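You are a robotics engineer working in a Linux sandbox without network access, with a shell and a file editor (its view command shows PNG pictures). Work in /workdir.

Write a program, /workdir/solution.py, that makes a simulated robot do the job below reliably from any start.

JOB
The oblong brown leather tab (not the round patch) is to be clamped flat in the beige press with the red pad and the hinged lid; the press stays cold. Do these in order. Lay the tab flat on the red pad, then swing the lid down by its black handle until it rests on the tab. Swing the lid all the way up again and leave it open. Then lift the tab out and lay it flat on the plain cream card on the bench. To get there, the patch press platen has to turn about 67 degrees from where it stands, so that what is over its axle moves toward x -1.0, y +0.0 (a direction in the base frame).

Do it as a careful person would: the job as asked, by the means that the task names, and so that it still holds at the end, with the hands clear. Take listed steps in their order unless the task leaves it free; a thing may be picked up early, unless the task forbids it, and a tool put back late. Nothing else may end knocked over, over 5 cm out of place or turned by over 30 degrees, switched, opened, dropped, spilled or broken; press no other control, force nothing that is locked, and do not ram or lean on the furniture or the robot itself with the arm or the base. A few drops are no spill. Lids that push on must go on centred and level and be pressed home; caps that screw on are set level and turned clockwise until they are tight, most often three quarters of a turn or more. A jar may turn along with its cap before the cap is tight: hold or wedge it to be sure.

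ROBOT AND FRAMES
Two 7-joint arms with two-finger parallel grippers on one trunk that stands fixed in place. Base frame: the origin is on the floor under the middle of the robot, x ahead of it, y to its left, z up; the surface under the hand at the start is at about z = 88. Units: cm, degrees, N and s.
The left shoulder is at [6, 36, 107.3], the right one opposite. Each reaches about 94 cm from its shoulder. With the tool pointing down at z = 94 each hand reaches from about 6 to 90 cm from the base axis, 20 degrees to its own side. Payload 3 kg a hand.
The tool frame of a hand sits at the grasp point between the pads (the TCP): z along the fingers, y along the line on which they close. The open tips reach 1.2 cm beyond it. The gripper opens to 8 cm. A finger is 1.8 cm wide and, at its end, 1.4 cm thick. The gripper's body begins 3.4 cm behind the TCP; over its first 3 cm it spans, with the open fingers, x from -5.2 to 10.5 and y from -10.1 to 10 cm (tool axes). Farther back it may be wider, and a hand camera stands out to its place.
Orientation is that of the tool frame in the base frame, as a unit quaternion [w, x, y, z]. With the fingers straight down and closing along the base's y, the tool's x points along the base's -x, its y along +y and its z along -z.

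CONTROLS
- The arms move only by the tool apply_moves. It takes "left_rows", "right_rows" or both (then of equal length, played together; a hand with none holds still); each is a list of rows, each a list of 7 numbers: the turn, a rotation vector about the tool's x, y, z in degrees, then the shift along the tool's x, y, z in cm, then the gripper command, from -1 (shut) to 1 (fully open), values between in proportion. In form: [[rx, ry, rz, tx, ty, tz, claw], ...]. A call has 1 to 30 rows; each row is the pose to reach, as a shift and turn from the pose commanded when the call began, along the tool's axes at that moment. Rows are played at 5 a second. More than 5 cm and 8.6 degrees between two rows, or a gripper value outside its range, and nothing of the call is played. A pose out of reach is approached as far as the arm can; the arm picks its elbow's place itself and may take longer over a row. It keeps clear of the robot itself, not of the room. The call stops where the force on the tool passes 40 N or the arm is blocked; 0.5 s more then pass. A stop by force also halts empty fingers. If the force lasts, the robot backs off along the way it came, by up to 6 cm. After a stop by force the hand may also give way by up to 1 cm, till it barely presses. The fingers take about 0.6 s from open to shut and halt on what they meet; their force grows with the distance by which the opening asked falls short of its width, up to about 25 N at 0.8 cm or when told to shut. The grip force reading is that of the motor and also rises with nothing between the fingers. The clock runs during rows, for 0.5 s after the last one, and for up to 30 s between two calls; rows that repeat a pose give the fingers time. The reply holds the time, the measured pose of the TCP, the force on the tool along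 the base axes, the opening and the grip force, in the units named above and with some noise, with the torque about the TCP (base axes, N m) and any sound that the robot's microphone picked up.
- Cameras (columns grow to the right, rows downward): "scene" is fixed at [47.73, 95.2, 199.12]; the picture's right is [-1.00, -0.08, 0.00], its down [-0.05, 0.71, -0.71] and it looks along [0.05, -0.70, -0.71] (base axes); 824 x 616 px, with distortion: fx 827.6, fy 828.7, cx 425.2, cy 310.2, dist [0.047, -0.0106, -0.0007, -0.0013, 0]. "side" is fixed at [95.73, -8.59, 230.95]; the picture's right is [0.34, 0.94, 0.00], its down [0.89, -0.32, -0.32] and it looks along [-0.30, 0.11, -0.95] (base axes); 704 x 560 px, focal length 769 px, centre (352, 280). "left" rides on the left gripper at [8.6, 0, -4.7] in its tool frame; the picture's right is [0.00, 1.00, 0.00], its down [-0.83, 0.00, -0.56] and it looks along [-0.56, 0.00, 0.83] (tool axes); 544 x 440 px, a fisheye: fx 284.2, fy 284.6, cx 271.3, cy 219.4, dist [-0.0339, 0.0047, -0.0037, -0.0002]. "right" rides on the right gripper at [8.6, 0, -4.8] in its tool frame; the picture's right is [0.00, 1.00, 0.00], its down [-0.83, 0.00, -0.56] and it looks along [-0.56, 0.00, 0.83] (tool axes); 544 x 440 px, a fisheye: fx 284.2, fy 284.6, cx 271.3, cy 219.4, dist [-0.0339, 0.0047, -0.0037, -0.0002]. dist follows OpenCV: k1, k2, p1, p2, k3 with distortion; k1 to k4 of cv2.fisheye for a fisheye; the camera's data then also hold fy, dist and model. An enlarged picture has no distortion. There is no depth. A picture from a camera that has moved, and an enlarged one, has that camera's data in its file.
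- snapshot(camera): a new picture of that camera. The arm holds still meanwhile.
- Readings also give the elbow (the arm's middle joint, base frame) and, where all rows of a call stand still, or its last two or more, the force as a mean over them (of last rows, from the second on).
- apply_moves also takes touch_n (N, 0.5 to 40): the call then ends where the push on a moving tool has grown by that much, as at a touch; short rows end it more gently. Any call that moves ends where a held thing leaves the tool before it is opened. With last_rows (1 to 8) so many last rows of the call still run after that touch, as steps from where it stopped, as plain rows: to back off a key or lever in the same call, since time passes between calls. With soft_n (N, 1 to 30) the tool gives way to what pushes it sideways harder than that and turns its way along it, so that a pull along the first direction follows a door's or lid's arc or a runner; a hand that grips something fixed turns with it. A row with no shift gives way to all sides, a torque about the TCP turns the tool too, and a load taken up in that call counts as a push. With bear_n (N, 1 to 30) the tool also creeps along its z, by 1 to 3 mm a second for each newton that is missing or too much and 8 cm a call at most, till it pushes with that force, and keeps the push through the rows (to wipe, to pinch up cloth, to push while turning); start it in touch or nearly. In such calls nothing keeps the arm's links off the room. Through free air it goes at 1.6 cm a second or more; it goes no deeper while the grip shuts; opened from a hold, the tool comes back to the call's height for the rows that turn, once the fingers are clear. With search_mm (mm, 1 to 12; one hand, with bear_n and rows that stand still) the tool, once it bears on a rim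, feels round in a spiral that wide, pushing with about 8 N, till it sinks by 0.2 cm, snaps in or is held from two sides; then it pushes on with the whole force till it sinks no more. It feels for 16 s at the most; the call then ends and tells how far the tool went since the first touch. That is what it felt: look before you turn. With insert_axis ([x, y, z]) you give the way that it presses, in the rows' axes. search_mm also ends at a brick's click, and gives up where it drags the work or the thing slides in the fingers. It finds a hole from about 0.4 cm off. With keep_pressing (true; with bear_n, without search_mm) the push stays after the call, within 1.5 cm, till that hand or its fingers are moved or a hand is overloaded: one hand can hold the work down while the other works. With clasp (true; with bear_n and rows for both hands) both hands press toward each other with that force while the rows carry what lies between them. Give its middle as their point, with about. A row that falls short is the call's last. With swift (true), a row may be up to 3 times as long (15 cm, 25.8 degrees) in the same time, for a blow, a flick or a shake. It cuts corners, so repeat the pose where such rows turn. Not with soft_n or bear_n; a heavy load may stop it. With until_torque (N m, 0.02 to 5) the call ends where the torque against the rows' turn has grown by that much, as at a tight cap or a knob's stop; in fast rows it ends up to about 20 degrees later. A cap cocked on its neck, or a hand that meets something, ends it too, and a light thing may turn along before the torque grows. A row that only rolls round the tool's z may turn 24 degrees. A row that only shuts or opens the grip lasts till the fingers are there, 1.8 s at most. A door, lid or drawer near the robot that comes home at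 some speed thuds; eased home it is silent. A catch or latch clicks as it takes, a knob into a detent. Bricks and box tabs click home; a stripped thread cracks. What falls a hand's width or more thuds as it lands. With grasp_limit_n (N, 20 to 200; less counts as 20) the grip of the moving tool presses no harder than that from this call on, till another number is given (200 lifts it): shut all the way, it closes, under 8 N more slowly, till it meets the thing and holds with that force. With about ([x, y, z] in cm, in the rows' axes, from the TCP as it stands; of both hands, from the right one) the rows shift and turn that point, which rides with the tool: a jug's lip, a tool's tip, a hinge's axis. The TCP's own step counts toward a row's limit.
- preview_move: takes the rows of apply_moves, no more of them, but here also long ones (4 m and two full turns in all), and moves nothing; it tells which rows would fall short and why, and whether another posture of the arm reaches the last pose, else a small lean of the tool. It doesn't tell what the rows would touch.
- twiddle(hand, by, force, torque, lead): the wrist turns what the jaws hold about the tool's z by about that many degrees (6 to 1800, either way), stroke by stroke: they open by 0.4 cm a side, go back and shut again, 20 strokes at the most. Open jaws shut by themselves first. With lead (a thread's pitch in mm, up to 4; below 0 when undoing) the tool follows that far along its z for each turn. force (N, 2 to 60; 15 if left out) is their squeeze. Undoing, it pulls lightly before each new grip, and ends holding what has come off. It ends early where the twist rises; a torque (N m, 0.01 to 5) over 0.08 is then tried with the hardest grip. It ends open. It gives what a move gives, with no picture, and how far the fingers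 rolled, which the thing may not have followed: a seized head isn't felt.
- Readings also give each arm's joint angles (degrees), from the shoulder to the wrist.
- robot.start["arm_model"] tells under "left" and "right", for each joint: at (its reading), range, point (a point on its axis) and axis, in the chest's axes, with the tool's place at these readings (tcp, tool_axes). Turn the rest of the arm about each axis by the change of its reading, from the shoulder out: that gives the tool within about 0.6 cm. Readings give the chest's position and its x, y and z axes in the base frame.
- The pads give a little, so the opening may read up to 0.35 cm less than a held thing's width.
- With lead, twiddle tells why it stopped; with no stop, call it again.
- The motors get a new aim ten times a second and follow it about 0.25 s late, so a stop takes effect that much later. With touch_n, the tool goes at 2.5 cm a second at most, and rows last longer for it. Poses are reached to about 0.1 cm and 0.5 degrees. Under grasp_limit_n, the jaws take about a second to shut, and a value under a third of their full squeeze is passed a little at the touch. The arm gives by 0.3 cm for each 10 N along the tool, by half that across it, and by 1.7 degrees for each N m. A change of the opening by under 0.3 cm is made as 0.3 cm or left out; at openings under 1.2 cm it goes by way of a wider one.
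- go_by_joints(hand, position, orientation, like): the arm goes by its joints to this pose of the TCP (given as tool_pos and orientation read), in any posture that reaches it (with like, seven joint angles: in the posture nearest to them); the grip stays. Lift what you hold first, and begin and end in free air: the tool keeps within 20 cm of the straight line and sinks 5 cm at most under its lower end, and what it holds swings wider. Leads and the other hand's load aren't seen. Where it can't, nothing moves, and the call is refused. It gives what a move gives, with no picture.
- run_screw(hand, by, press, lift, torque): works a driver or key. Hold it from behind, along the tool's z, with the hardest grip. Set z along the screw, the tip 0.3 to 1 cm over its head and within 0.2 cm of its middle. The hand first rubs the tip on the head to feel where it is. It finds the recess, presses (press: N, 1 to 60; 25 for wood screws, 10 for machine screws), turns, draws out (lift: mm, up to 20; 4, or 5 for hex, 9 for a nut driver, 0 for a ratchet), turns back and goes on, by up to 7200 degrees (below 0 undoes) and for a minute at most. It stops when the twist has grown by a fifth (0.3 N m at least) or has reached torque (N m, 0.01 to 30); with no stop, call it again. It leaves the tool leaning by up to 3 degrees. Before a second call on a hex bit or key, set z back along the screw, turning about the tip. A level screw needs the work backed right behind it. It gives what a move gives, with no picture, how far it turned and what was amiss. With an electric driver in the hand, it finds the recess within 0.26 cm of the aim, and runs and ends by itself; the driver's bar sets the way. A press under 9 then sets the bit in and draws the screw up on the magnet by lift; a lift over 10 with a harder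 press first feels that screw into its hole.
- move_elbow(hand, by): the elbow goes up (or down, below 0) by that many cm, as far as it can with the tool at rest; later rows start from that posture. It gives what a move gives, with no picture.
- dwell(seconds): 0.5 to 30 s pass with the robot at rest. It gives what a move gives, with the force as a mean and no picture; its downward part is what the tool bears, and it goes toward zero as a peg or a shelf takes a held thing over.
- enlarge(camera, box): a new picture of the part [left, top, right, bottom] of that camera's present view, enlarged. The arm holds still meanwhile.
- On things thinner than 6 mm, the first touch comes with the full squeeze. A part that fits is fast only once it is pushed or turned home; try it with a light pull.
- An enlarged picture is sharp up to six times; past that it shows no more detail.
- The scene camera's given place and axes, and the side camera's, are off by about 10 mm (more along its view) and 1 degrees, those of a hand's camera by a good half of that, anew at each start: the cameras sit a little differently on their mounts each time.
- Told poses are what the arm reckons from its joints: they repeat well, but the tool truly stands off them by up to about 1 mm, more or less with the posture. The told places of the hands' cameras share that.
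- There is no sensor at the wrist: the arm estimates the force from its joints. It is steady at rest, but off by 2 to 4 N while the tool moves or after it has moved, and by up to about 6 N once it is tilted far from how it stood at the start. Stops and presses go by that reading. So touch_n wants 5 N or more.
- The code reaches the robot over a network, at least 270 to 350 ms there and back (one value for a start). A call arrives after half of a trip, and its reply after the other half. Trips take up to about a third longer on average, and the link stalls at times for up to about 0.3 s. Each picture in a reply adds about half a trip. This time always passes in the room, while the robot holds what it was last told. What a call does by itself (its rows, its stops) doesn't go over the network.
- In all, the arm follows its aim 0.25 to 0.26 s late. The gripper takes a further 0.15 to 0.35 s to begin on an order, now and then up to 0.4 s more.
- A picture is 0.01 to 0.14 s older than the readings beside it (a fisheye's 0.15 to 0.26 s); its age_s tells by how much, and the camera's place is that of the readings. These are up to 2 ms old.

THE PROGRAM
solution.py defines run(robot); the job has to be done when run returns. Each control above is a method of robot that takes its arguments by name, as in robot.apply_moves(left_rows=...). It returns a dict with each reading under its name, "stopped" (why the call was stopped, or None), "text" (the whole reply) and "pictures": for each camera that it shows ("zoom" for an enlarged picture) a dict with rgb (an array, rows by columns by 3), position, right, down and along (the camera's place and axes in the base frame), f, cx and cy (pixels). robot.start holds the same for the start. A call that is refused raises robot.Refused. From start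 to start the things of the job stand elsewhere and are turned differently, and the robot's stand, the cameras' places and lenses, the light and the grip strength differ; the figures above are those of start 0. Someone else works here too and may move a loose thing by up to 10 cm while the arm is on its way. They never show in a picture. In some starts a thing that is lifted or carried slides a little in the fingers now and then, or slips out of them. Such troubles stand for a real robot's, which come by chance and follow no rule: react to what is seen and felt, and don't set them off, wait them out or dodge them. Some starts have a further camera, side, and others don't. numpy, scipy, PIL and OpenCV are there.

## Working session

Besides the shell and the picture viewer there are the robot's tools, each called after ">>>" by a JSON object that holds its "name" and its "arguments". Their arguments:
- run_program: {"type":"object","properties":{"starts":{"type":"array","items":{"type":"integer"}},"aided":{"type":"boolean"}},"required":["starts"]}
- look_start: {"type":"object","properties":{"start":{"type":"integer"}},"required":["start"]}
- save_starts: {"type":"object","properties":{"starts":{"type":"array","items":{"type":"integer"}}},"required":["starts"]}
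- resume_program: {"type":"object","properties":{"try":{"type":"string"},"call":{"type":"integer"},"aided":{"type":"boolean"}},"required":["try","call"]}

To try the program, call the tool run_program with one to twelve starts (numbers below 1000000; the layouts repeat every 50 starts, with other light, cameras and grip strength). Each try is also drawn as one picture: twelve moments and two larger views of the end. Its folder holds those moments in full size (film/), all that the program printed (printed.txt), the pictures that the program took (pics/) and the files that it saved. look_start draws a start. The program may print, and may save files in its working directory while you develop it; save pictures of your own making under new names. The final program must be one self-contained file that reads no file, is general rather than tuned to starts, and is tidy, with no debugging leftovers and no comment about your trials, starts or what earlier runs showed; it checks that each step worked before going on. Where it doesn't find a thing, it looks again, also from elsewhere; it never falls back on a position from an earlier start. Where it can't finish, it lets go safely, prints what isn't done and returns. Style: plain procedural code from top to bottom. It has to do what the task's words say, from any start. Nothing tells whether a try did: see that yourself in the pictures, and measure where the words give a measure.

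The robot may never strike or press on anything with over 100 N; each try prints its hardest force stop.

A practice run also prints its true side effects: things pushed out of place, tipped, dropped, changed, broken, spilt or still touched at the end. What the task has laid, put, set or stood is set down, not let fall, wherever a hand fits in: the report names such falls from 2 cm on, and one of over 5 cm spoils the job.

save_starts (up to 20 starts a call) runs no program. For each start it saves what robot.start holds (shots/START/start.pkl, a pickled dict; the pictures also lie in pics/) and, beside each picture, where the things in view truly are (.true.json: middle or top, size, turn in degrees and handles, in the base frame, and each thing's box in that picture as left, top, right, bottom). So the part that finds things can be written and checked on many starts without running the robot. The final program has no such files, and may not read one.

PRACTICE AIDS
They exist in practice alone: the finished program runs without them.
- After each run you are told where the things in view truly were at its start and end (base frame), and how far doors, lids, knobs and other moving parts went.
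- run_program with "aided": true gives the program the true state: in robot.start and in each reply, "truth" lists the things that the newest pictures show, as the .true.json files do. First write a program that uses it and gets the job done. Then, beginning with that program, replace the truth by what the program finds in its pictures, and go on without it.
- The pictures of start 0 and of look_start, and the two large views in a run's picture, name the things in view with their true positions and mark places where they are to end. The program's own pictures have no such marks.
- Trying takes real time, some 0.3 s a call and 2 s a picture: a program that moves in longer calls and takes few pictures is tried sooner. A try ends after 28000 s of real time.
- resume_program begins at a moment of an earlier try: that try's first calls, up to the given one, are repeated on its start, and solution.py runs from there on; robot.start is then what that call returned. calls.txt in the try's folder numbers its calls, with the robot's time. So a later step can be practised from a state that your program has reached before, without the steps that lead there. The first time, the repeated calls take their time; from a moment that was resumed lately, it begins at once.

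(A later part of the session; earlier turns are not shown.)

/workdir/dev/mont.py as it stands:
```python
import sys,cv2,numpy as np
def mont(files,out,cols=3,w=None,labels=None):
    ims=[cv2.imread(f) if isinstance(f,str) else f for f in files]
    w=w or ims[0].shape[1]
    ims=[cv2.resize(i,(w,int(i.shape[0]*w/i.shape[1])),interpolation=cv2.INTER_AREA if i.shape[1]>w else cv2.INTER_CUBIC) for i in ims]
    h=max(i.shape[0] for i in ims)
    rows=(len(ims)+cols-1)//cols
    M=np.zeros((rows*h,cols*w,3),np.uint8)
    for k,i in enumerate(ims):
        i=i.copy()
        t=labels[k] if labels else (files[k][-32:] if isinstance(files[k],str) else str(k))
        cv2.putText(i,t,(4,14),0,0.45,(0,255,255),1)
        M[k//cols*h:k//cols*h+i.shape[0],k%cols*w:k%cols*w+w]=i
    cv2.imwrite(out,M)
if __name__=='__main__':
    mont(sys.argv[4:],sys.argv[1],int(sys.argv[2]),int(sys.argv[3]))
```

>>> {"name": "run_program", "arguments": {"starts": [3], "aided": true}}

```text
start 3: the program crashed; ended at 22 s after 16 calls; force stops 0; side effects: heatpress platen is still touched; picture: runs/006_start3/film.png
truly, at the start (base frame, cm): leather tab middle [44.9, 19.6, 88.2], turned -76.0 degrees; patch press pad top [82.0, -2.9, 93.2], turned -90.0 degrees; patch press platen middle [86.9, -2.9, 107.8], turned to 69.6 degrees (shut 0.0, open 70.0); laundry card middle [55.5, 7.3, 88.0], turned 6.0 degrees
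truly, at the end (base frame, cm): leather tab middle [44.9, 19.6, 88.2], turned -76.0 degrees; patch press pad top [82.0, -2.9, 93.2], turned -90.0 degrees; patch press platen middle [83.5, -2.9, 104.2], turned to 45.3 degrees (shut 0.0, open 70.0); laundry card middle [55.5, 7.3, 88.0], turned 6.0 degrees; patch press middle [82.0, -2.9, 92.5], turned -90.0 degrees; patch press heat dial middle [70.5, -8.9, 93.6], turned to 0.0 degrees (shut 0.0, open 180.0); kitchen scale middle [76.7, -27.0, 88.9], turned -90.0 degrees; eyelet press lever middle [95.5, 22.0, 100.5], turned to -0.0 degrees (shut 0.0, open 28.0); yarn core middle [104.2, -26.0, 96.5], turned -90.0 degrees; patch press cord middle [111.1, -4.3, 94.1]; yarn winder turning plate middle [104.2, -26.0, 91.8], turned to -0.0 degrees (shut 0.0, open 360.0); kitchen scale tare button middle [68.1, -32.5, 89.9], slid to -0.0 (shut 0.0, open 0.2); yarn winder middle [103.7, -29.0, 95.1], turned -90.0 degrees; iron-on patch middle [55.0, -20.0, 88.1], turned 90.0 degrees; eyelet press middle [97.2, 22.0, 93.5], turned -90.0 degrees; patch press plug middle [123.8, 0.0, 108.0], turned -90.0 degrees
truly, parts that move: patch press platen turns from 0 (shut) to 70 (open) degrees: 69.6 at the start, 45.3 to 69.7 on the way, 45.3 at the end; patch press heat dial turns from 0 (shut) to 180 (open) degrees: 0 at the start, 0 to 0 on the way, 0 at the end; eyelet press lever turns from 0 (shut) to 28 (open) degrees: -0 at the start, -0 to -0 on the way, -0 at the end; yarn winder turning plate turns from 0 (shut) to 360 (open) degrees: -0 at the start, -0 to -0 on the way, -0 at the end; yarn winder crank turns from 0 (shut) to 360 (open) degrees: -0 at the start, -0 to -0 on the way, -0 at the end; kitchen scale tare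 button slides from 0 (shut) to 2 (open) mm: -0 at the start, -0 to -0 on the way, -0 at the end
he tool's z of: [20.0, -330.0]
chest position: [-0.01, 0.0, 107.3]
chest axes: [[1.0, 0.0, 0.0], [0.0, 1.0, 0.0], [0.0, 0.0, 1.0]]
8.4 None [87.04, -7.1, 120.05] [-0.6, -1.1, 0.1] [0.21, 0.06, -0.17] 3.15 [19.1, 40.6, 0.4, 55.5, 3.7, 43.3, 102.8] [69.6]
11.7 None [89.46, -6.09, 116.97] [-1.5, -1.7, 3.1] [0.26, 0.25, -0.01] 3.15 [19.1, 52.2, 0.4, 39.6, 3.5, 48.4, 102.2] [69.5]
[ 89.48447605  -6.08117333 116.93218779] t: 11.7
left_tool_pos: [39.96, 35.01, 134.99]
left_orientation: [0.001, 0.002, 1.0, -0.001]
left_force: [0.2, 1.2, 0.6]
left_ft_torque: [-0.05, 0.12, 0.07]
left_grip_width: 8.0
left_gripper_force: 0.0
left_joint angles: [4.6, -32.7, -1.8, 108.6, -0.9, 103.9, 2.7]
left_elbow: [-4.1, 37.12, 138.39]
right_tool_pos: [89.46, -6.09, 116.97]
right_orientation: [0.138, 0.631, 0.697, 0.312]
right_force: [-1.5, -1.7, 3.1]
right_ft_torque: [0.26, 0.25, -0.01]
right_grip_width: 3.15
right_gripper_force: 0.1
right_joint angles: [19.1, 52.2, 0.4, 39.6, 3.5, 48.4, 102.2]
right_elbow: [34.3, -26.1, 120.2]
right joints allow a turn about the tool's z of: [20.0, -320.0]
chest position: [-0.02, 0.0, 107.3]
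chest axes: [[1.0, 0.0, 0.0001], [0.0, 1.0, 0.0], [-0.0001, 0.0, 1.0]]
15.1 None [89.48, -6.02, 116.7] [-4.2, -0.3, -1.5] [0.55, 0.3, -0.4] 2.05 [19.2, 51.5, 0.3, 41.4, 3.6, 47.0, 102.9] [69.7]
16.8 None [88.4, -6.0, 116.49] [2.3, 2.0, -1.6] [0.45, 0.22, -0.25] 2.05 [19.5, 45.8, 0.2, 51.7, 3.7, 42.1, 102.7] [66.5]
17.9 None [87.17, -6.02, 116.19] [3.5, 3.2, -1.0] [0.48, 0.05, -0.37] 2.0 [19.8, 41.4, 0.2, 59.7, 3.8, 38.5, 102.7] [62.6]
19.6 None [84.97, -6.04, 115.45] [3.5, 5.6, -1.3] [0.39, 0.1, -0.3] 1.98 [20.7, 35.7, -0.2, 70.2, 3.3, 33.8, 103.1] [55.5]
21.1 None [82.03, -6.02, 113.91] [2.9, 4.8, -0.6] [0.51, 0.15, -0.49] 1.91 [21.7, 29.8, -0.3, 82.2, 3.3, 27.5, 103.7] [45.4]
Traceback (most recent call last):
  File "solution.py", line 70, in run
    if a in (45,0): show(zoom(robot,'scene',s['pictures']['scene'],p,10))
                    ~~~~^^^^^^^^^^^^^^^^^^^^^^^^^^^^^^^^^^^^^^^^^^^^^^^^^
  File "solution.py", line 46, in show
    print(r['t'],r['stopped'],r[h+'_tool_pos'],r[h+'_force'],r[h+'_ft_torque'],r[h+'_grip_width'],r[h+'_joint angles'],[t['now'] for t in (r.get('truth') or []) if 'platen' in t['name']])
          ~^^^^^
KeyError: 't'
```

```bash
cd /workdir; D=$(ls -d runs/* | tail -1); cat $D/printed.txt | cut -c1-900 | grep -v "^left_\|^chest"; P=$D/pics;  python3 dev/mont.py /tmp/m1.png 3 600 $(ls $P/*right.png | tail -1) $(ls $P/*zoom.png)
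```

```text
90 {'stopped': None, 'text': 'every row is in reach', 'every row is in reach': '', 'truth': [{'name': 'leather tab', 'centre': [44.9, 19.6, 88.2], 'size': [9.0, 4.0, 0.5], 'yaw': -76.0, 'tilt': 0, 'foot_top_z': [88.0, 88.5]}, {'name': 'patch press pad', 'top': [82.0, -2.9, 93.2], 'size': [18.0, 16.0], 'yaw': -90.0}, {'name': 'patch press platen', 'centre': [86.9, -2.9, 107.8], 'handles': [[89.9, -2.9, 116.4]], 'moves': 'turns', 'axis': [0.0, 1.0, 0.0], 'pivot': [93.5, -2.9, 98.0], 'now': 69.6, 'shut_open': [0.0, 70.0]}, {'name': 'laundry card', 'centre': [55.5, 7.3, 88.0], 'size': [9.0, 6.0, 0.1], 'yaw': 6.0, 'tilt': 0, 'foot_top_z': [88.0, 88.1]}], 'pictures': {}}
-90 {'stopped': None, 'text': 'every row is in reach', 'every row is in reach': '', 'truth': [{'name': 'leather tab', 'centre': [44.9, 19.6, 88.2], 'size': [9.0, 4.0, 0.5], 'yaw': -76.0, 'tilt': 0, 'foot_top_z': [88.0, 88.5]}, {'name': 'patch press pad', 'top': [82.0, -2.9, 93.2], 'size': [18.0, 16.0], 'yaw': -90.0}, {'name': 'patch press platen', 'centre': [86.9, -2.9, 107.8], 'handles': [[89.9, -2.9, 116.4]], 'moves': 'turns', 'axis': [0.0, 1.0, 0.0], 'pivot': [93.5, -2.9, 98.0], 'now': 69.6, 'shut_open': [0.0, 70.0]}, {'name': 'laundry card', 'centre': [55.5, 7.3, 88.0], 'size': [9.0, 6.0, 0.1], 'yaw': 6.0, 'tilt': 0, 'foot_top_z': [88.0, 88.1]}], 'pictures': {}}
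7.1 None [84.74, -8.18, 123.13] [1.2, 0.2, -0.2] [-0.01, 0.17, -0.1] 3.15 [18.7, 33.6, 0.6, 62.3, 3.7, 43.9, 101.9] [69.6]
t: 7.1
right_tool_pos: [84.74, -8.18, 123.13]
right_orientation: [0.141, 0.632, 0.694, 0.314]
right_force: [1.2, 0.2, -0.2]
right_ft_torque: [-0.01, 0.17, -0.1]
right_grip_width: 3.15
right_gripper_force: 0.1
right_joint angles: [18.7, 33.6, 0.6, 62.3, 3.7, 43.9, 101.9]
right_elbow: [29.08, -28.1, 129.0]
right joints allow a turn about the tool's z of: [20.0, -330.0]
8.4 None [87.04, -7.1, 120.05] [-0.6, -1.1, 0.1] [0.21, 0.06, -0.17] 3.15 [19.1, 40.6, 0.4, 55.5, 3.7, 43.3, 102.8] [69.6]
11.7 None [89.46, -6.09, 116.97] [-1.5, -1.7, 3.1] [0.26, 0.25, -0.01] 3.15 [19.1, 52.2, 0.4, 39.6, 3.5, 48.4, 102.2] [69.5]
[ 89.48447605  -6.08117333 116.93218779] t: 11.7
right_tool_pos: [89.46, -6.09, 116.97]
right_orientation: [0.138, 0.631, 0.697, 0.312]
right_force: [-1.5, -1.7, 3.1]
right_ft_torque: [0.26, 0.25, -0.01]
right_grip_width: 3.15
right_gripper_force: 0.1
right_joint angles: [19.1, 52.2, 0.4, 39.6, 3.5, 48.4, 102.2]
right_elbow: [34.3, -26.1, 120.2]
right joints allow a turn about the tool's z of: [20.0, -320.0]
15.1 None [89.48, -6.02, 116.7] [-4.2, -0.3, -1.5] [0.55, 0.3, -0.4] 2.05 [19.2, 51.5, 0.3, 41.4, 3.6, 47.0, 102.9] [69.7]
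16.8 None [88.4, -6.0, 116.49] [2.3, 2.0, -1.6] [0.45, 0.22, -0.25] 2.05 [19.5, 45.8, 0.2, 51.7, 3.7, 42.1, 102.7] [66.5]
17.9 None [87.17, -6.02, 116.19] [3.5, 3.2, -1.0] [0.48, 0.05, -0.37] 2.0 [19.8, 41.4, 0.2, 59.7, 3.8, 38.5, 102.7] [62.6]
19.6 None [84.97, -6.04, 115.45] [3.5, 5.6, -1.3] [0.39, 0.1, -0.3] 1.98 [20.7, 35.7, -0.2, 70.2, 3.3, 33.8, 103.1] [55.5]
21.1 None [82.03, -6.02, 113.91] [2.9, 4.8, -0.6] [0.51, 0.15, -0.49] 1.91 [21.7, 29.8, -0.3, 82.2, 3.3, 27.5, 103.7] [45.4]
Traceback (most recent call last):
  File "solution.py", line 70, in run
    if a in (45,0): show(zoom(robot,'scene',s['pictures']['scene'],p,10))
                    ~~~~^^^^^^^^^^^^^^^^^^^^^^^^^^^^^^^^^^^^^^^^^^^^^^^^^
  File "solution.py", line 46, in show
    print(r['t'],r['stopped'],r[h+'_tool_pos'],r[h+'_force'],r[h+'_ft_torque'],r[h+'_grip_width'],r[h+'_joint angles'],[t['now'] for t in (r.get('truth') or []) if 'platen' in t['name']])
          ~^^^^^
KeyError: 't'
```

View /tmp/m1.png

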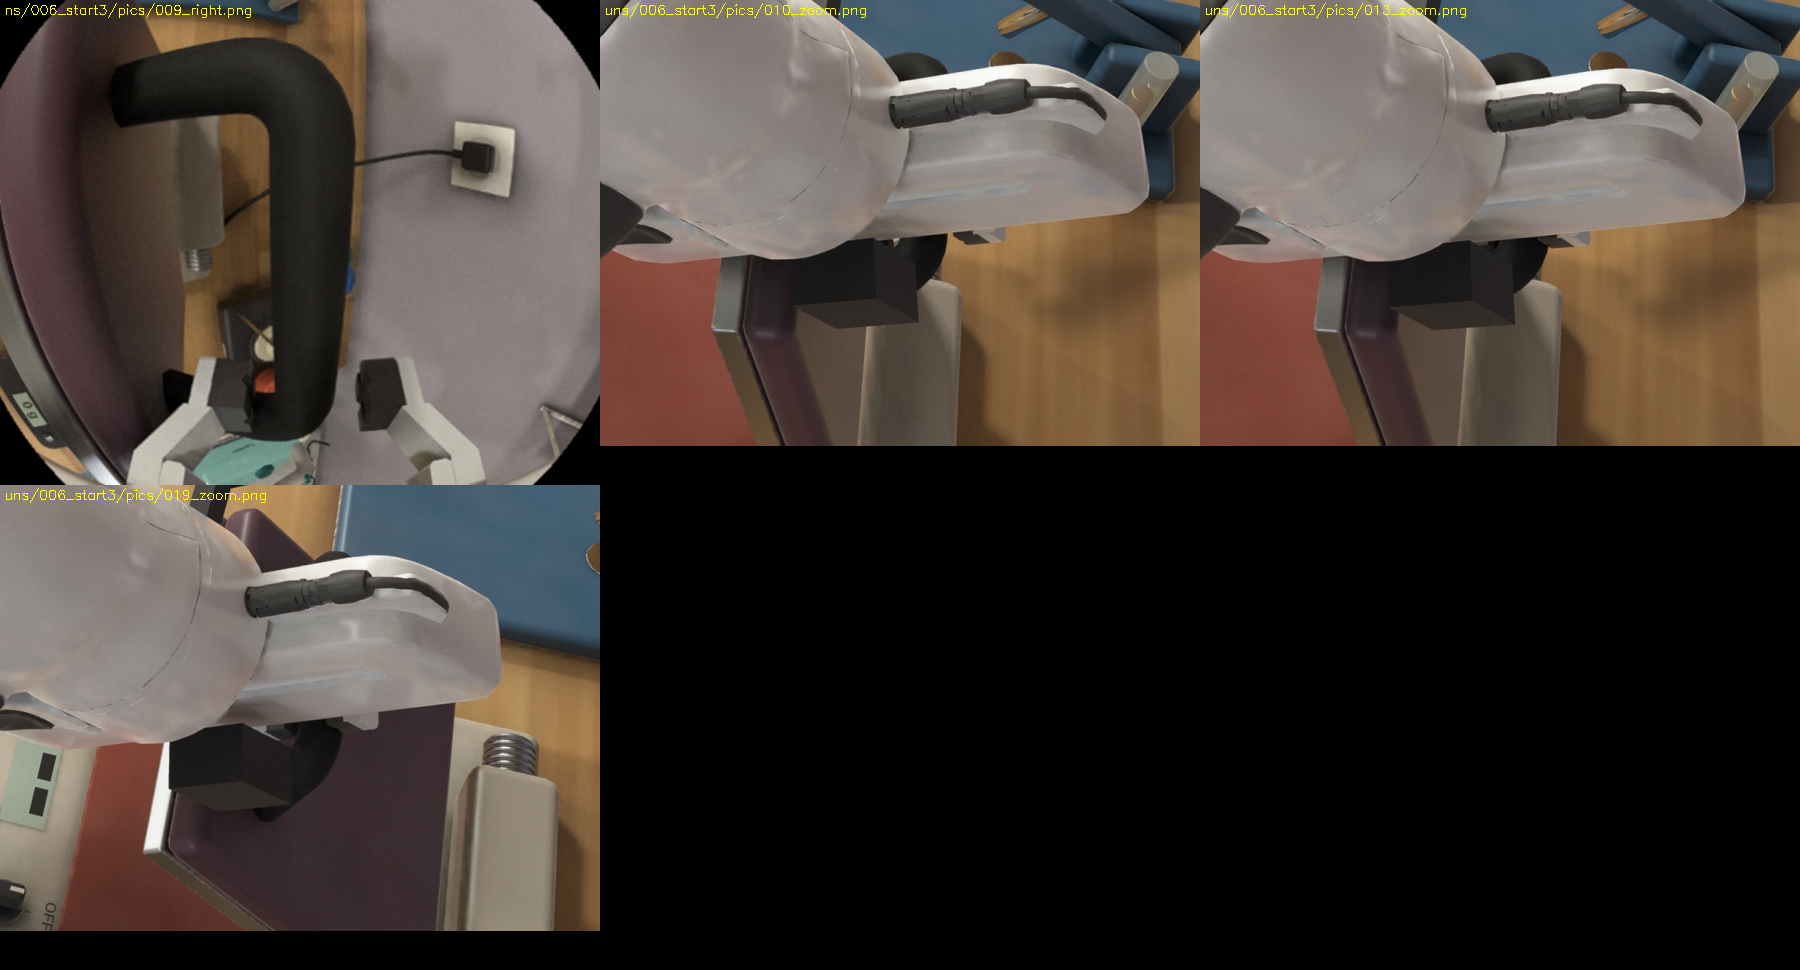

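```bash
cd /workdir; cat > dev/aided.py <<'E'
import numpy as np, cv2, json
from scipy.spatial.transform import Rotation
DOWN=np.diag([-1.,1,-1])
SIDE={'left':1,'right':-1}
now={}
TILT=27.
def spin(ax,a):return Rotation.from_euler(ax,a,degrees=True).as_matrix()
def facing(h,t=0,l=0):return spin('ZYX',[h,-t,l])@DOWN
def shoulder(hand):return np.array([6,36*SIDE[hand],107.3])
def azimuth(hand,p):
    d=np.asarray(p)-shoulder(hand);return np.degrees(np.arctan2(d[1],d[0]))
def pose(hand):
    w,x,y,z=now[hand+'_orientation']
    return np.array(now[hand+'_tool_pos']),Rotation.from_quat([x,y,z,w]).as_matrix()
def angles(R,near):
    h,t,l=Rotation.from_matrix(R@DOWN).as_euler('ZYX',degrees=True)
    return np.array([near+(h-near+180)%360-180,-t,l])
def need(hand,p,R):
    D=p-20.7*R[:,2]-shoulder(hand);a=D@R[:,2];b=np.sqrt(D@D-a*a);return np.hypot(a,b-8.8)
def T(name):
    for t in now['truth']:
        if name in t['name']:return t
def log(tag,h):
    tb=T('leather');pl=T('platen')
    print(tag,now['t'],now['stopped'],now[h+'_tool_pos'],'F',now[h+'_force'],'w',now[h+'_grip_width'],'q',now[h+'_joint angles'],'| lid',pl and pl['now'],'tab',tb and (tb['centre'],tb['yaw'],tb['tilt'],tb['foot_top_z']))
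def play(robot,hand,path,width,**kw):
    for i in range(0,len(path),24):
        p0,R0=pose(hand)
        rows=[[*Rotation.from_matrix(R0.T@R).as_rotvec(degrees=True).tolist(),*(R0.T@(p-p0)).tolist(),width/4-1] for p,R in path[i:i+24]]
        now.update(robot.apply_moves(**{hand+'_rows':rows},**kw))
        if now['stopped']:print('STOP',now['stopped']);return False
    return True
def move(robot,hand,p,R,width,step=3.,**kw):
    p=np.asarray(p,float);p0,R0=pose(hand)
    a0=angles(R0,azimuth(hand,p0)+SIDE[hand]*now[hand+'_joint angles'][6]);a1=angles(R,azimuth(hand,p)-45*SIDE[hand])
    n=int(np.ceil(max(np.linalg.norm(p-p0)/step,np.abs(a1-a0).sum()/7,1)))
    return play(robot,hand,[(p0+(p-p0)*k/n,facing(*(a0+(a1-a0)*k/n))) for k in range(1,n+1)],width,**kw)
def grip(robot,hand,width,**kw):
    return play(robot,hand,[pose(hand)]*2,width,**kw)
shots=[]
def snap(robot,cam,tag):
    r=robot.snapshot(camera=cam);now['truth']=r['truth']
    shots.append(dict(tag=tag,cam=cam,pic=r['pictures'][cam],truth=r['truth'],now={k:v for k,v in now.items() if k not in('pictures','truth')}))
def lidpt(u,y,w,a):
    a=np.radians(a);return np.array([11.5-u*np.cos(a)+w*np.sin(a),y,4.8+u*np.sin(a)+w*np.cos(a)])
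def park(robot,hand):
    move(robot,hand,[42,40*SIDE[hand],132],facing(0),8)
def views(robot,hand,pad):
    s=SIDE[hand]
    for p,h,t,l in(((-19,2,24),45,5,22),((-16,4,22),-10,12,0),((-21,6,13),-15,33,0),((-18,8,23),-75,5,22)):
        R=spin('y',-l)@facing(h*s,t)
        move(robot,hand,pad+np.array(p)*[1,s,1],R,8);log('view',hand);snap(robot,hand,'view')
def heading(p,yaw):
    az=azimuth('left',p);best=[]
    for h in(yaw,yaw+180):
        rel=(h-az+225)%360-225
        n=need('left',p,facing(h,TILT))
        best.append((abs(rel)/90+max(0,30-n)+max(0,n-70)+max(0,rel-100)+max(0,-190-rel),h))
    return min(best)[1]
def pick(robot,z,prefer=None):
    for hgt in(12,5):
        tb=T('leather');p=np.array([*tb['centre'][:2],z+1.4]);R=facing(heading(p,tb['yaw']),TILT)
        back=np.array([0,0,1.]) if z<90 else -R[:,2]
        move(robot,'left',p+hgt*back,R,8 if z<90 else 7);log('hover','left');snap(robot,'left','tab')
    move(robot,'left',p+[0,0,1],R,6.5,step=1.5);log('low','left')
    move(robot,'left',p-[0,0,.6],R,6.5,step=.1,touch_n=5);log('touch','left')
    print(now['text'][:200])
    now.update(robot.dwell(seconds=.6));log('dwell','left')
    q=pose('left')[0]
    move(robot,'left',q+[0,0,.15],R,6.5);log('up','left')
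    grip(robot,'left',0);log('grip','left');snap(robot,'left','held')
    q=pose('left')[0]
    move(robot,'left',q+[0,0,3],R,0,step=1);log('lift','left');snap(robot,'left','held')
    return q[2]-z
def place(robot,p,R):
    move(robot,'left',p+[0,0,.8],R,0,step=1);log('low','left')
    move(robot,'left',p-[0,0,.4],R,0,step=.1,touch_n=5);log('touch','left')
    grip(robot,'left',5.5);log('open','left')
    move(robot,'left',pose('left')[0]+[0,0,2],R,5.5,step=1);log('off','left')
def run(robot):
    now.update(robot.start)
    pad=np.array(T('pad')['top'])
    shots.extend(dict(tag='start',cam=c,pic=p,truth=now['truth']) for c,p in robot.start['pictures'].items())
    try:
        park(robot,'left');snap(robot,'left','park');views(robot,'right',pad);park(robot,'right');snap(robot,'right','park');views(robot,'left',pad)
        snap(robot,'scene','all')
        hold=pick(robot,88)
        p=pad+[-1.5,0,hold];R=facing(azimuth('left',p),TILT)
        move(robot,'left',[*pose('left')[0][:2],pad[2]+hold+3],pose('left')[1],0,step=2)
        move(robot,'left',p+[-18,6,3],R,0,step=2);log('front','left');snap(robot,'left','held')
        move(robot,'left',p+[0,0,3],R,0,step=2);log('over','left');snap(robot,'left','held')
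        place(robot,p,R)
        move(robot,'left',p-12*R[:,2],R,8);snap(robot,'left','onpad')
        move(robot,'left',pad+[-14,8,18],facing(-25,15),8);snap(robot,'left','onpad')
        move(robot,'left',pad+[-22,28,24],facing(-50,20),8);snap(robot,'left','lid');log('watch','left')
        def hp(a,phi):
            R=spin('y',-phi)@spin('x',psi)@DOWN@spin('z',90)
            return pad+lidpt(18.5,-1.5,3.0,a)-.5*R[:,2],R
        psi=0;phi0=28
        while need('right',*hp(70,phi0))>71.5:
            phi0+=.5;psi=min(15,psi+1)
        print('phi',phi0,psi)
        p,R=hp(69.6,phi0)
        move(robot,'right',p+[-14,-3,10],R,3.2);move(robot,'right',p-6*R[:,2],R,3.2);snap(robot,'right','bar');log('pre','right')
        move(robot,'right',p,R,3.2,step=.5,touch_n=8);log('at','right');snap(robot,'right','bar')
        grip(robot,'right',0);log('grip','right')
        f=lambda a:hp(a,phi0+(55-phi0)*(70-a)/67)
        for a0,a1 in((69,50),(50,30),(30,8)):
            play(robot,'right',[f(a) for a in np.linspace(a0,a1,9)[1:]],0);log('arc','right');snap(robot,'left','lid')
        play(robot,'right',[f(a) for a in np.linspace(8,-1,19)[1:]],0,touch_n=10);log('down','right')
        now.update(robot.dwell(seconds=1));log('dwell','right')
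        grip(robot,'right',4);log('open','right')
        p,R=pose('right');move(robot,'right',p-8*R[:,2],R,4);now.update(robot.dwell(seconds=2));log('away','right');snap(robot,'left','lid');snap(robot,'right','bar')
        a=T('platen')['now']
        move(robot,'right',*f(a),4,step=1);log('at','right');grip(robot,'right',0);log('grip','right')
        play(robot,'right',[f(a) for a in np.linspace(a,65,24)[1:]],0);log('arc','right')
        play(robot,'right',[f(a) for a in np.linspace(65,71,13)[1:]],0,touch_n=10);log('top','right')
        grip(robot,'right',3.2);log('open','right')
        p,R=pose('right');move(robot,'right',p-6*R[:,2],R,3.2,step=1);log('away','right');snap(robot,'right','bar')
        move(robot,'right',p+[-14,-3,10],R,3.2);park(robot,'right');snap(robot,'left','lid');log('parked','right')
        move(robot,'left',pad+[-14,8,18],facing(-25,15),8);snap(robot,'left','onpad')
        hold=pick(robot,pad[2])
        p,R=pose('left');move(robot,'left',p+[-20,7,0],R,0,step=2);snap(robot,'left','held');snap(robot,'scene','all')
        for hgt in(9,4):
            c=T('card');p=np.array([*c['centre'][:2],88.1+hold]);R=facing(heading(p,c['yaw']),TILT)
            move(robot,'left',p+[0,0,hgt],R,0,step=2);log('card','left');snap(robot,'left','card')
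        place(robot,p,R)
        move(robot,'left',p+[0,0,14],R,8);snap(robot,'left','oncard')
        park(robot,'left');snap(robot,'left','end');log('end','left')
    finally:
        import pickle;pickle.dump(shots,open('shots.pkl','wb'))
E
cp dev/aided.py solution.py
```

```text
(no output)
```

>>> {"name": "run_program", "arguments": {"starts": [0], "aided": true}}

```text
start 0: the program ran to its end; ended at 178 s after 106 calls; force stops 0; side effects: none; picture: runs/007_start0/film.png
truly, at the start (base frame, cm): leather tab middle [44.0, 1.7, 88.2], turned 35.0 degrees; patch press pad top [82.0, -2.9, 93.2], turned -90.0 degrees; patch press platen middle [86.9, -2.9, 107.8], turned to 69.6 degrees (shut 0.0, open 70.0); laundry card middle [45.2, 25.5, 88.0], turned 60.0 degrees
truly, at the end (base frame, cm): leather tab middle [45.8, 24.8, 88.3], turned 60.0 degrees; patch press pad top [82.0, -2.9, 93.2], turned -90.0 degrees; patch press platen middle [86.8, -2.9, 107.7], turned to 68.6 degrees (shut 0.0, open 70.0); laundry card middle [45.7, 25.2, 88.0], turned 60.0 degrees
truly, parts that move: patch press platen turns from 0 (shut) to 70 (open) degrees: 69.6 at the start, 2.4 to 69.9 on the way, 68.6 at the end; patch press heat dial turns from 0 (shut) to 180 (open) degrees: 0 at the start, 0 to 0 on the way, 0 at the end; kitchen scale tare button slides from 0 (shut) to 2 (open) mm: -0 at the start, -0 to -0 on the way, -0 at the end; eyelet press lever turns from 0 (shut) to 28 (open) degrees: -0 at the start, -0 to -0 on the way, -0 at the end; yarn winder turning plate turns from 0 (shut) to 360 (open) degrees: -0 at the start, -0 to -0 on the way, -0 at the end; battery tester test button slides from 0 (shut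) to 3 (open) mm: -0 at the start, -0 to -0 on the way, -0 at the end
force: [-1.9, 0.4, 1.1]
left_ft_torque: [0.08, -0.03, 0.19]
left_grip_width: 6.46
left_gripper_force: 
dwell 149.6 None [80.61, -3.1, 94.48] F [-2.3, 0.7, 0.8] w 6.46 q [19.5, 51.2, 11.7, 69.4, -13.8, 33.5, 6.5] | lid 68.7 tab ([80.6, -3.1, 93.4], -28.0, 0, [93.2, 93.7])
up 150.6 None [80.61, -3.11, 94.58] F [-2.0, 0.3, 0.5] w 6.46 q [19.5, 51.1, 11.7, 69.4, -13.8, 33.5, 6.4] | lid 68.6 tab ([80.6, -3.1, 93.4], -28.0, 0, [93.2, 93.7])
grip 152.7 None [80.61, -3.1, 94.59] F [-1.9, 0.3, 0.5] w 3.89 q [19.5, 51.1, 11.7, 69.4, -13.8, 33.5, 6.5] | lid 68.6 tab ([80.5, -3.2, 93.5], -28.0, 0, [93.2, 93.7])
lift 154.5 None [80.61, -3.14, 97.56] F [-0.6, -0.7, -1.3] w 3.89 q [19.4, 49.0, 12.2, 68.7, -13.3, 36.4, 6.0] | lid 68.6 tab ([80.5, -3.3, 96.4], -28.0, 0, [96.2, 96.7])
card 162.4 None [45.09, 25.45, 98.56] F [0.3, -0.4, -0.3] w 3.89 q [21.9, -17.5, 1.5, 152.9, -36.7, 48.1, 109.3] | lid 68.6 tab ([45.1, 25.2, 97.3], 60.0, 0, [97.0, 97.6])
STOP stopped in row 3 (left hand): the held thing left the tool; the commanded pose is now the measured one
card 164.2 stopped in row 3 (left hand): the held thing left the tool; the commanded pose is now the measured one [45.26, 25.49, 93.47] F [0.2, 0.7, 2.2] w 2.88 q [19.5, -10.5, 2.1, 154.5, -43.5, 40.1, 116.4] | lid 68.6 tab ([45.3, 25.2, 88.3], 59.0, 0, [88.1, 88.6])
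low 166.3 None [45.17, 25.55, 90.29] F [0.1, 0.6, 1.9] w 0.0 q [-12.2, -6.6, 33.1, 155.1, -44.5, 33.9, 119.0] | lid 68.6 tab ([45.3, 25.2, 88.3], 59.0, 0, [88.1, 88.6])
STOP stopped in row 6 (left hand): the force on the tool changed by as much as was asked; the commanded pose now lies on the row's line, as far along as the tool got
touch 168.3 stopped in row 6 (left hand): the force on the tool changed by as much as was asked; the commanded pose now lies on the row's line, as far along as the tool got [45.17, 25.49, 89.99] F [0.5, 0.1, 2.4] w 0.0 q [-23.4, -7.1, 44.3, 155.2, -43.2, 32.6, 118.3] | lid 68.6 tab ([45.2, 25.2, 88.3], 59.0, 0, [88.1, 88.6])
open 170.1 None [45.18, 25.52, 90.0] F [-0.4, 0.4, 0.8] w 5.52 q [-23.2, -6.9, 44.3, 155.0, -42.7, 33.1, 117.8] | lid 68.6 tab ([45.8, 24.8, 88.3], 60.0, 0, [88.1, 88.6])
off 171.3 None [45.16, 25.5, 92.0] F [-0.9, 0.2, -0.8] w 5.52 q [-17.9, -11.0, 39.9, 155.6, -36.7, 34.2, 112.8] | lid 68.6 tab ([45.8, 24.8, 88.3], 60.0, 0, [88.1, 88.6])
end 177.2 None [42.09, 40.1, 132.06] F [-1.0, -1.1, -1.2] w 8.0 q [11.0, -31.8, -11.5, 111.9, -5.8, 99.2, 0.1] | lid 68.6 tab ([45.8, 24.8, 88.3], 60.0, 0, [88.1, 88.6])
```

```bash
cd /workdir; D=$(ls -d runs/* | tail -1); ls $D; cat $D/printed.txt | cut -c1-260
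```

```text
calls.txt
film
film.png
pics
printed.txt
shots.pkl
solution.py
view 6.3 None [62.99, -4.8, 117.23] F [1.1, -1.2, -0.1] w 8.0 q [8.4, 5.1, 24.6, 104.2, -23.4, 53.3, 89.4] | lid 69.6 tab ([44.0, 1.7, 88.2], 35.0, 0, [88.0, 88.5])
view 9.9 None [66.06, -7.0, 115.21] F [0.1, -0.8, -0.7] w 8.0 q [2.8, 13.6, 26.9, 93.6, -11.3, 63.3, 22.4] | lid 69.6 tab ([44.0, 1.7, 88.2], 35.0, 0, [88.0, 88.5])
view 12.0 None [60.98, -8.85, 106.12] F [0.6, -1.9, -1.9] w 8.0 q [0.6, 1.4, 24.7, 130.6, -23.0, 16.4, 30.7] | lid 69.6 tab ([44.0, 1.7, 88.2], 35.0, 0, [88.0, 88.5])
view 16.4 None [64.08, -10.87, 116.25] F [1.2, -1.3, -0.8] w 8.0 q [-0.4, 0.4, 24.7, 112.0, -7.0, 44.9, -47.8] | lid 69.6 tab ([44.0, 1.7, 88.2], 35.0, 0, [88.0, 88.5])
view 25.6 None [62.91, -1.02, 117.23] F [-1.0, 0.5, 1.2] w 8.0 q [10.8, 12.1, 28.9, 95.6, -28.6, 58.5, 95.8] | lid 69.6 tab ([44.0, 1.7, 88.2], 35.0, 0, [88.0, 88.5])
view 29.2 None [66.0, 1.18, 115.16] F [-0.8, -0.2, 0.2] w 8.0 q [2.9, 20.6, 34.3, 85.9, -17.7, 66.4, 29.9] | lid 69.6 tab ([44.0, 1.7, 88.2], 35.0, 0, [88.0, 88.5])
view 31.2 None [61.0, 3.06, 106.23] F [-1.7, 0.4, 0.0] w 8.0 q [0.2, 6.7, 30.5, 123.4, -32.3, 21.6, 41.9] | lid 69.6 tab ([44.0, 1.7, 88.2], 35.0, 0, [88.0, 88.5])
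view 35.7 None [64.06, 5.12, 116.14] F [-1.2, -1.1, -1.4] w 8.0 q [-6.5, 6.4, 37.4, 105.8, -14.9, 47.7, -38.1] | lid 69.6 tab ([44.0, 1.7, 88.2], 35.0, 0, [88.0, 88.5])
hover 41.8 None [43.99, 1.74, 101.35] F [0.5, 0.0, 2.0] w 8.0 q [0.5, -3.9, 48.1, 132.8, -31.4, 51.0, 104.1] | lid 69.6 tab ([44.0, 1.7, 88.2], 35.0, 0, [88.0, 88.5])
hover 43.6 None [44.0, 1.62, 94.45] F [-0.4, -0.5, 1.8] w 8.0 q [-3.6, 7.9, 52.4, 133.8, -46.9, 48.5, 117.5] | lid 69.6 tab ([44.0, 1.7, 88.2], 35.0, 0, [88.0, 88.5])
low 45.4 None [44.0, 1.72, 90.41] F [-0.6, 0.6, 1.3] w 6.51 q [34.3, 9.9, 13.2, 134.4, -46.3, 42.2, 119.1] | lid 69.6 tab ([44.0, 1.7, 88.2], 35.0, 0, [88.0, 88.5])
STOP stopped in row 14 (left hand): the force on the tool changed by as much as was asked; the commanded pose now lies on the row's line, as far along as the tool got
touch 49.0 stopped in row 14 (left hand): the force on the tool changed by as much as was asked; the commanded pose now lies on the row's line, as far along as the tool got [44.0, 1.74, 89.36] F [-1.0, -0.3, 1.7] w 6.51 q [43.1, 11.0, 4.1, 134.6, -45.7, 40.4, 
t: 49.0
left_tool_pos: [44.0, 1.74, 89.36]
left_orientation: [0.223, -0.293, 0.927, 0.072]
left_force: [-1.0, -0.3, 1.7]
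left_ft_torque: [0.19, 0.23, 0.04]
left_grip_width: 6.51
left_gripper_force: 0.
dwell 50.3 None [44.01, 1.74, 89.36] F [-1.1, -0.2, 1.8] w 6.51 q [43.1, 11.0, 4.1, 134.6, -45.7, 40.3, 119.3] | lid 69.6 tab ([44.0, 1.7, 88.2], 35.0, 0, [88.0, 88.5])
up 51.3 None [44.01, 1.77, 89.48] F [-0.7, -0.4, 1.0] w 6.51 q [43.1, 10.8, 4.1, 134.6, -45.6, 40.4, 119.1] | lid 69.6 tab ([44.0, 1.7, 88.2], 35.0, 0, [88.0, 88.5])
grip 53.6 None [44.0, 1.71, 89.59] F [0.0, 0.9, 3.1] w 3.89 q [42.9, 10.6, 4.2, 134.7, -45.2, 40.0, 118.3] | lid 69.6 tab ([44.1, 1.6, 88.2], 35.0, 0, [88.0, 88.5])
lift 55.4 None [43.96, 1.7, 92.51] F [-1.1, 1.0, -1.1] w 3.89 q [42.9, 6.9, 4.9, 134.8, -42.4, 42.9, 115.8] | lid 69.6 tab ([44.1, 1.6, 91.2], 35.0, 0, [90.9, 91.5])
front 60.2 None [62.51, 3.07, 97.79] F [-1.8, 0.4, -0.9] w 3.89 q [16.6, 16.2, 12.8, 122.5, -15.2, 14.8, 14.3] | lid 69.6 tab ([62.6, 2.8, 96.5], -27.0, 1, [96.2, 96.9])
over 63.4 None [80.45, -2.81, 97.74] F [-2.2, 0.2, 0.5] w 3.89 q [19.1, 48.2, 12.2, 69.7, -13.5, 36.3, 6.6] | lid 69.6 tab ([80.6, -3.1, 96.4], -28.0, 1, [96.0, 96.7])
low 65.2 None [80.52, -2.84, 95.56] F [-2.0, -0.1, 0.8] w 3.89 q [19.4, 49.9, 11.7, 70.0, -13.9, 34.3, 6.9] | lid 69.6 tab ([80.6, -3.1, 94.2], -28.0, 1, [93.9, 94.6])
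STOP stopped in row 5 (left hand): the held thing left the tool; the commanded pose is now the measured one
touch 66.8 stopped in row 5 (left hand): the held thing left the tool; the commanded pose is now the measured one [80.53, -2.92, 95.07] F [-1.2, 0.0, 0.8] w 2.16 q [19.5, 50.4, 11.6, 69.8, -13.9, 34.0, 7.0] | lid 69.6 tab ([80.6, -3.1, 93.4], -28.0, 0, [93.2, 
open 68.6 None [80.53, -2.92, 95.07] F [-1.3, 0.0, 0.8] w 5.47 q [19.5, 50.4, 11.6, 69.8, -13.9, 34.0, 7.0] | lid 69.6 tab ([80.6, -3.1, 93.4], -28.0, 0, [93.2, 93.7])
off 69.7 None [80.5, -2.97, 97.16] F [-1.0, -0.2, -1.0] w 5.47 q [19.4, 48.8, 11.9, 69.5, -13.6, 35.8, 6.7] | lid 69.6 tab ([80.6, -3.1, 93.4], -28.0, 0, [93.2, 93.7])
watch 76.3 None [60.07, 25.09, 117.32] F [-0.5, 0.0, -0.1] w 7.98 q [0.6, -10.5, 6.8, 119.9, 17.6, 56.8, -50.6] | lid 69.6 tab ([80.6, -3.1, 93.4], -28.0, 0, [93.2, 93.7])
phi 40.5 15
pre 84.4 None [85.84, -6.12, 121.24] F [1.6, -2.9, -1.6] w 3.17 q [5.1, 38.9, 24.5, 60.9, -19.9, 40.3, 113.7] | lid 69.6 tab ([80.6, -3.1, 93.4], -28.0, 0, [93.2, 93.7])
at 88.2 None [89.46, -4.54, 117.08] F [1.4, -2.2, 2.3] w 3.13 q [10.8, 53.2, 22.4, 41.5, -20.5, 44.8, 110.8] | lid 69.6 tab ([80.6, -3.1, 93.4], -28.0, 0, [93.2, 93.7])
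grip 90.4 None [89.43, -4.51, 116.83] F [-2.1, -3.0, -0.6] w 1.79 q [10.8, 53.2, 22.4, 41.8, -20.5, 44.8, 111.0] | lid 69.8 tab ([80.6, -3.1, 93.4], -28.0, 0, [93.2, 93.7])
arc 92.8 None [83.68, -4.52, 114.67] F [3.1, -1.9, 2.4] w 1.79 q [12.3, 33.3, 12.0, 79.8, -16.6, 20.1, 116.3] | lid 51.2 tab ([80.6, -3.1, 93.4], -28.0, 0, [93.2, 93.7])
arc 95.6 None [78.57, -4.52, 110.1] F [1.6, -0.5, 0.3] w 1.79 q [28.1, 26.5, -6.1, 98.7, -7.8, 4.8, 114.7] | lid 30.1 tab ([80.6, -3.1, 93.4], -28.0, 0, [93.2, 93.7])
arc 98.4 None [75.07, -4.55, 103.17] F [-3.6, -2.0, -3.4] w 1.79 q [42.9, 29.9, -20.6, 110.0, -1.2, -12.8, 113.8] | lid 6.4 tab ([80.6, -3.1, 93.4], -28.0, 0, [93.2, 93.7])
down 103.2 None [74.75, -4.55, 101.87] F [2.0, -2.9, 3.1] w 1.79 q [38.5, 31.2, -11.4, 110.0, 19.6, -17.9, 92.1] | lid 2.4 tab ([80.7, -3.1, 93.5], -28.0, 1, [93.1, 93.8])
dwell 105.0 None [74.75, -4.55, 101.86] F [1.9, -3.4, 2.5] w 1.79 q [38.4, 31.3, -11.2, 110.1, 19.4, -18.2, 92.1] | lid 2.4 tab ([80.6, -3.1, 93.5], -28.0, 1, [93.1, 93.8])
open 107.0 None [74.75, -4.55, 101.87] F [1.1, -1.3, -2.9] w 3.98 q [38.3, 31.3, -11.1, 110.1, 19.5, -18.2, 92.1] | lid 2.8 tab ([80.6, -3.1, 93.5], -28.0, 1, [93.2, 93.8])
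away 111.3 None [68.28, -6.57, 105.74] F [1.1, -1.8, -2.7] w 3.98 q [45.1, 18.1, -15.1, 124.6, 24.6, -19.7, 87.5] | lid 2.8 tab ([80.6, -3.1, 93.5], -28.0, 1, [93.2, 93.8])
at 114.6 None [74.74, -4.55, 102.18] F [1.6, -1.1, -2.6] w 3.98 q [38.5, 30.7, -11.1, 109.8, 21.5, -16.6, 90.2] | lid 2.8 tab ([80.6, -3.1, 93.5], -28.0, 1, [93.2, 93.8])
grip 116.4 None [74.68, -4.51, 102.02] F [-0.4, -0.5, -2.7] w 1.79 q [38.6, 30.7, -11.1, 109.9, 21.6, -16.6, 90.2] | lid 2.6 tab ([80.6, -3.1, 93.5], -28.0, 2, [93.1, 93.9])
arc 122.0 None [87.98, -4.51, 116.49] F [-5.5, -3.6, -5.8] w 1.79 q [32.5, 46.1, -20.5, 54.9, 21.9, 38.4, 96.2] | lid 65.4 tab ([80.6, -3.1, 93.4], -28.0, 0, [93.2, 93.7])
STOP stopped in row 11 (right hand): the force on the tool changed by as much as was asked; the commanded pose now lies on the row's line, as far along as the tool got
top 125.0 stopped in row 11 (right hand): the force on the tool changed by as much as was asked; the commanded pose now lies on the row's line, as far along as the tool got [89.42, -4.53, 116.85] F [-3.7, -4.1, -4.4] w 1.79 q [29.3, 52.2, -19.7, 43.1, 22.0, 43
open 126.8 None [89.38, -4.52, 116.93] F [3.0, -1.6, -0.3] w 3.15 q [29.3, 52.2, -19.7, 43.0, 21.9, 44.2, 97.6] | lid 69.1 tab ([80.6, -3.1, 93.4], -28.0, 0, [93.2, 93.7])
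away 129.0 None [85.64, -6.16, 121.07] F [1.3, -1.8, -2.6] w 3.2 q [34.0, 37.7, -21.2, 62.4, 20.8, 39.3, 95.3] | lid 68.7 tab ([80.6, -3.1, 93.4], -28.0, 0, [93.2, 93.7])
parked 135.6 None [42.0, -40.06, 132.04] F [1.4, -0.2, 1.1] w 8.0 q [36.9, -36.9, -26.7, 111.4, -15.9, 102.1, 11.7] | lid 68.7 tab ([80.6, -3.1, 93.4], -28.0, 0, [93.2, 93.7])
hover 140.7 None [75.85, -0.45, 105.41] F [-1.8, 0.3, -0.3] w 6.97 q [15.8, 32.5, 14.5, 85.0, -11.7, 36.8, 6.0] | lid 68.7 tab ([80.6, -3.1, 93.4], -28.0, 0, [93.2, 93.7])
hover 142.7 None [78.53, -2.16, 99.01] F [-0.7, 1.3, 0.6] w 6.97 q [18.2, 42.7, 12.7, 77.4, -13.4, 34.1, 6.8] | lid 68.7 tab ([80.6, -3.1, 93.4], -28.0, 0, [93.2, 93.7])
low 144.5 None [80.65, -3.07, 95.55] F [-1.4, 1.1, 0.6] w 6.46 q [19.2, 50.4, 12.1, 69.2, -13.5, 34.4, 6.2] | lid 68.7 tab ([80.6, -3.1, 93.4], -28.0, 0, [93.2, 93.7])
STOP stopped in row 15 (left hand): the force on the tool changed by as much as was asked; the commanded pose now lies on the row's line, as far along as the tool got
touch 148.2 stopped in row 15 (left hand): the force on the tool changed by as much as was asked; the commanded pose now lies on the row's line, as far along as the tool got [80.61, -3.1, 94.47] F [-1.9, 0.4, 1.1] w 6.46 q [19.5, 51.2, 11.7, 69.4, -13.8, 33.5,
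t: 148.2
left_tool_pos: [80.61, -3.1, 94.47]
left_orientation: [0.227, 0.235, 0.943, -0.058]
left_force: [-1.9, 0.4, 1.1]
left_ft_torque: [0.08, -0.03, 0.19]
left_grip_width: 6.46
left_gripper_force: 
dwell 149.6 None [80.61, -3.1, 94.48] F [-2.3, 0.7, 0.8] w 6.46 q [19.5, 51.2, 11.7, 69.4, -13.8, 33.5, 6.5] | lid 68.7 tab ([80.6, -3.1, 93.4], -28.0, 0, [93.2, 93.7])
up 150.6 None [80.61, -3.11, 94.58] F [-2.0, 0.3, 0.5] w 6.46 q [19.5, 51.1, 11.7, 69.4, -13.8, 33.5, 6.4] | lid 68.6 tab ([80.6, -3.1, 93.4], -28.0, 0, [93.2, 93.7])
grip 152.7 None [80.61, -3.1, 94.59] F [-1.9, 0.3, 0.5] w 3.89 q [19.5, 51.1, 11.7, 69.4, -13.8, 33.5, 6.5] | lid 68.6 tab ([80.5, -3.2, 93.5], -28.0, 0, [93.2, 93.7])
lift 154.5 None [80.61, -3.14, 97.56] F [-0.6, -0.7, -1.3] w 3.89 q [19.4, 49.0, 12.2, 68.7, -13.3, 36.4, 6.0] | lid 68.6 tab ([80.5, -3.3, 96.4], -28.0, 0, [96.2, 96.7])
card 162.4 None [45.09, 25.45, 98.56] F [0.3, -0.4, -0.3] w 3.89 q [21.9, -17.5, 1.5, 152.9, -36.7, 48.1, 109.3] | lid 68.6 tab ([45.1, 25.2, 97.3], 60.0, 0, [97.0, 97.6])
STOP stopped in row 3 (left hand): the held thing left the tool; the commanded pose is now the measured one
card 164.2 stopped in row 3 (left hand): the held thing left the tool; the commanded pose is now the measured one [45.26, 25.49, 93.47] F [0.2, 0.7, 2.2] w 2.88 q [19.5, -10.5, 2.1, 154.5, -43.5, 40.1, 116.4] | lid 68.6 tab ([45.3, 25.2, 88.3], 59.0, 0, [88.1,
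low 166.3 None [45.17, 25.55, 90.29] F [0.1, 0.6, 1.9] w 0.0 q [-12.2, -6.6, 33.1, 155.1, -44.5, 33.9, 119.0] | lid 68.6 tab ([45.3, 25.2, 88.3], 59.0, 0, [88.1, 88.6])
STOP stopped in row 6 (left hand): the force on the tool changed by as much as was asked; the commanded pose now lies on the row's line, as far along as the tool got
touch 168.3 stopped in row 6 (left hand): the force on the tool changed by as much as was asked; the commanded pose now lies on the row's line, as far along as the tool got [45.17, 25.49, 89.99] F [0.5, 0.1, 2.4] w 0.0 q [-23.4, -7.1, 44.3, 155.2, -43.2, 32.6,
open 170.1 None [45.18, 25.52, 90.0] F [-0.4, 0.4, 0.8] w 5.52 q [-23.2, -6.9, 44.3, 155.0, -42.7, 33.1, 117.8] | lid 68.6 tab ([45.8, 24.8, 88.3], 60.0, 0, [88.1, 88.6])
off 171.3 None [45.16, 25.5, 92.0] F [-0.9, 0.2, -0.8] w 5.52 q [-17.9, -11.0, 39.9, 155.6, -36.7, 34.2, 112.8] | lid 68.6 tab ([45.8, 24.8, 88.3], 60.0, 0, [88.1, 88.6])
end 177.2 None [42.09, 40.1, 132.06] F [-1.0, -1.1, -1.2] w 8.0 q [11.0, -31.8, -11.5, 111.9, -5.8, 99.2, 0.1] | lid 68.6 tab ([45.8, 24.8, 88.3], 60.0, 0, [88.1, 88.6])
```

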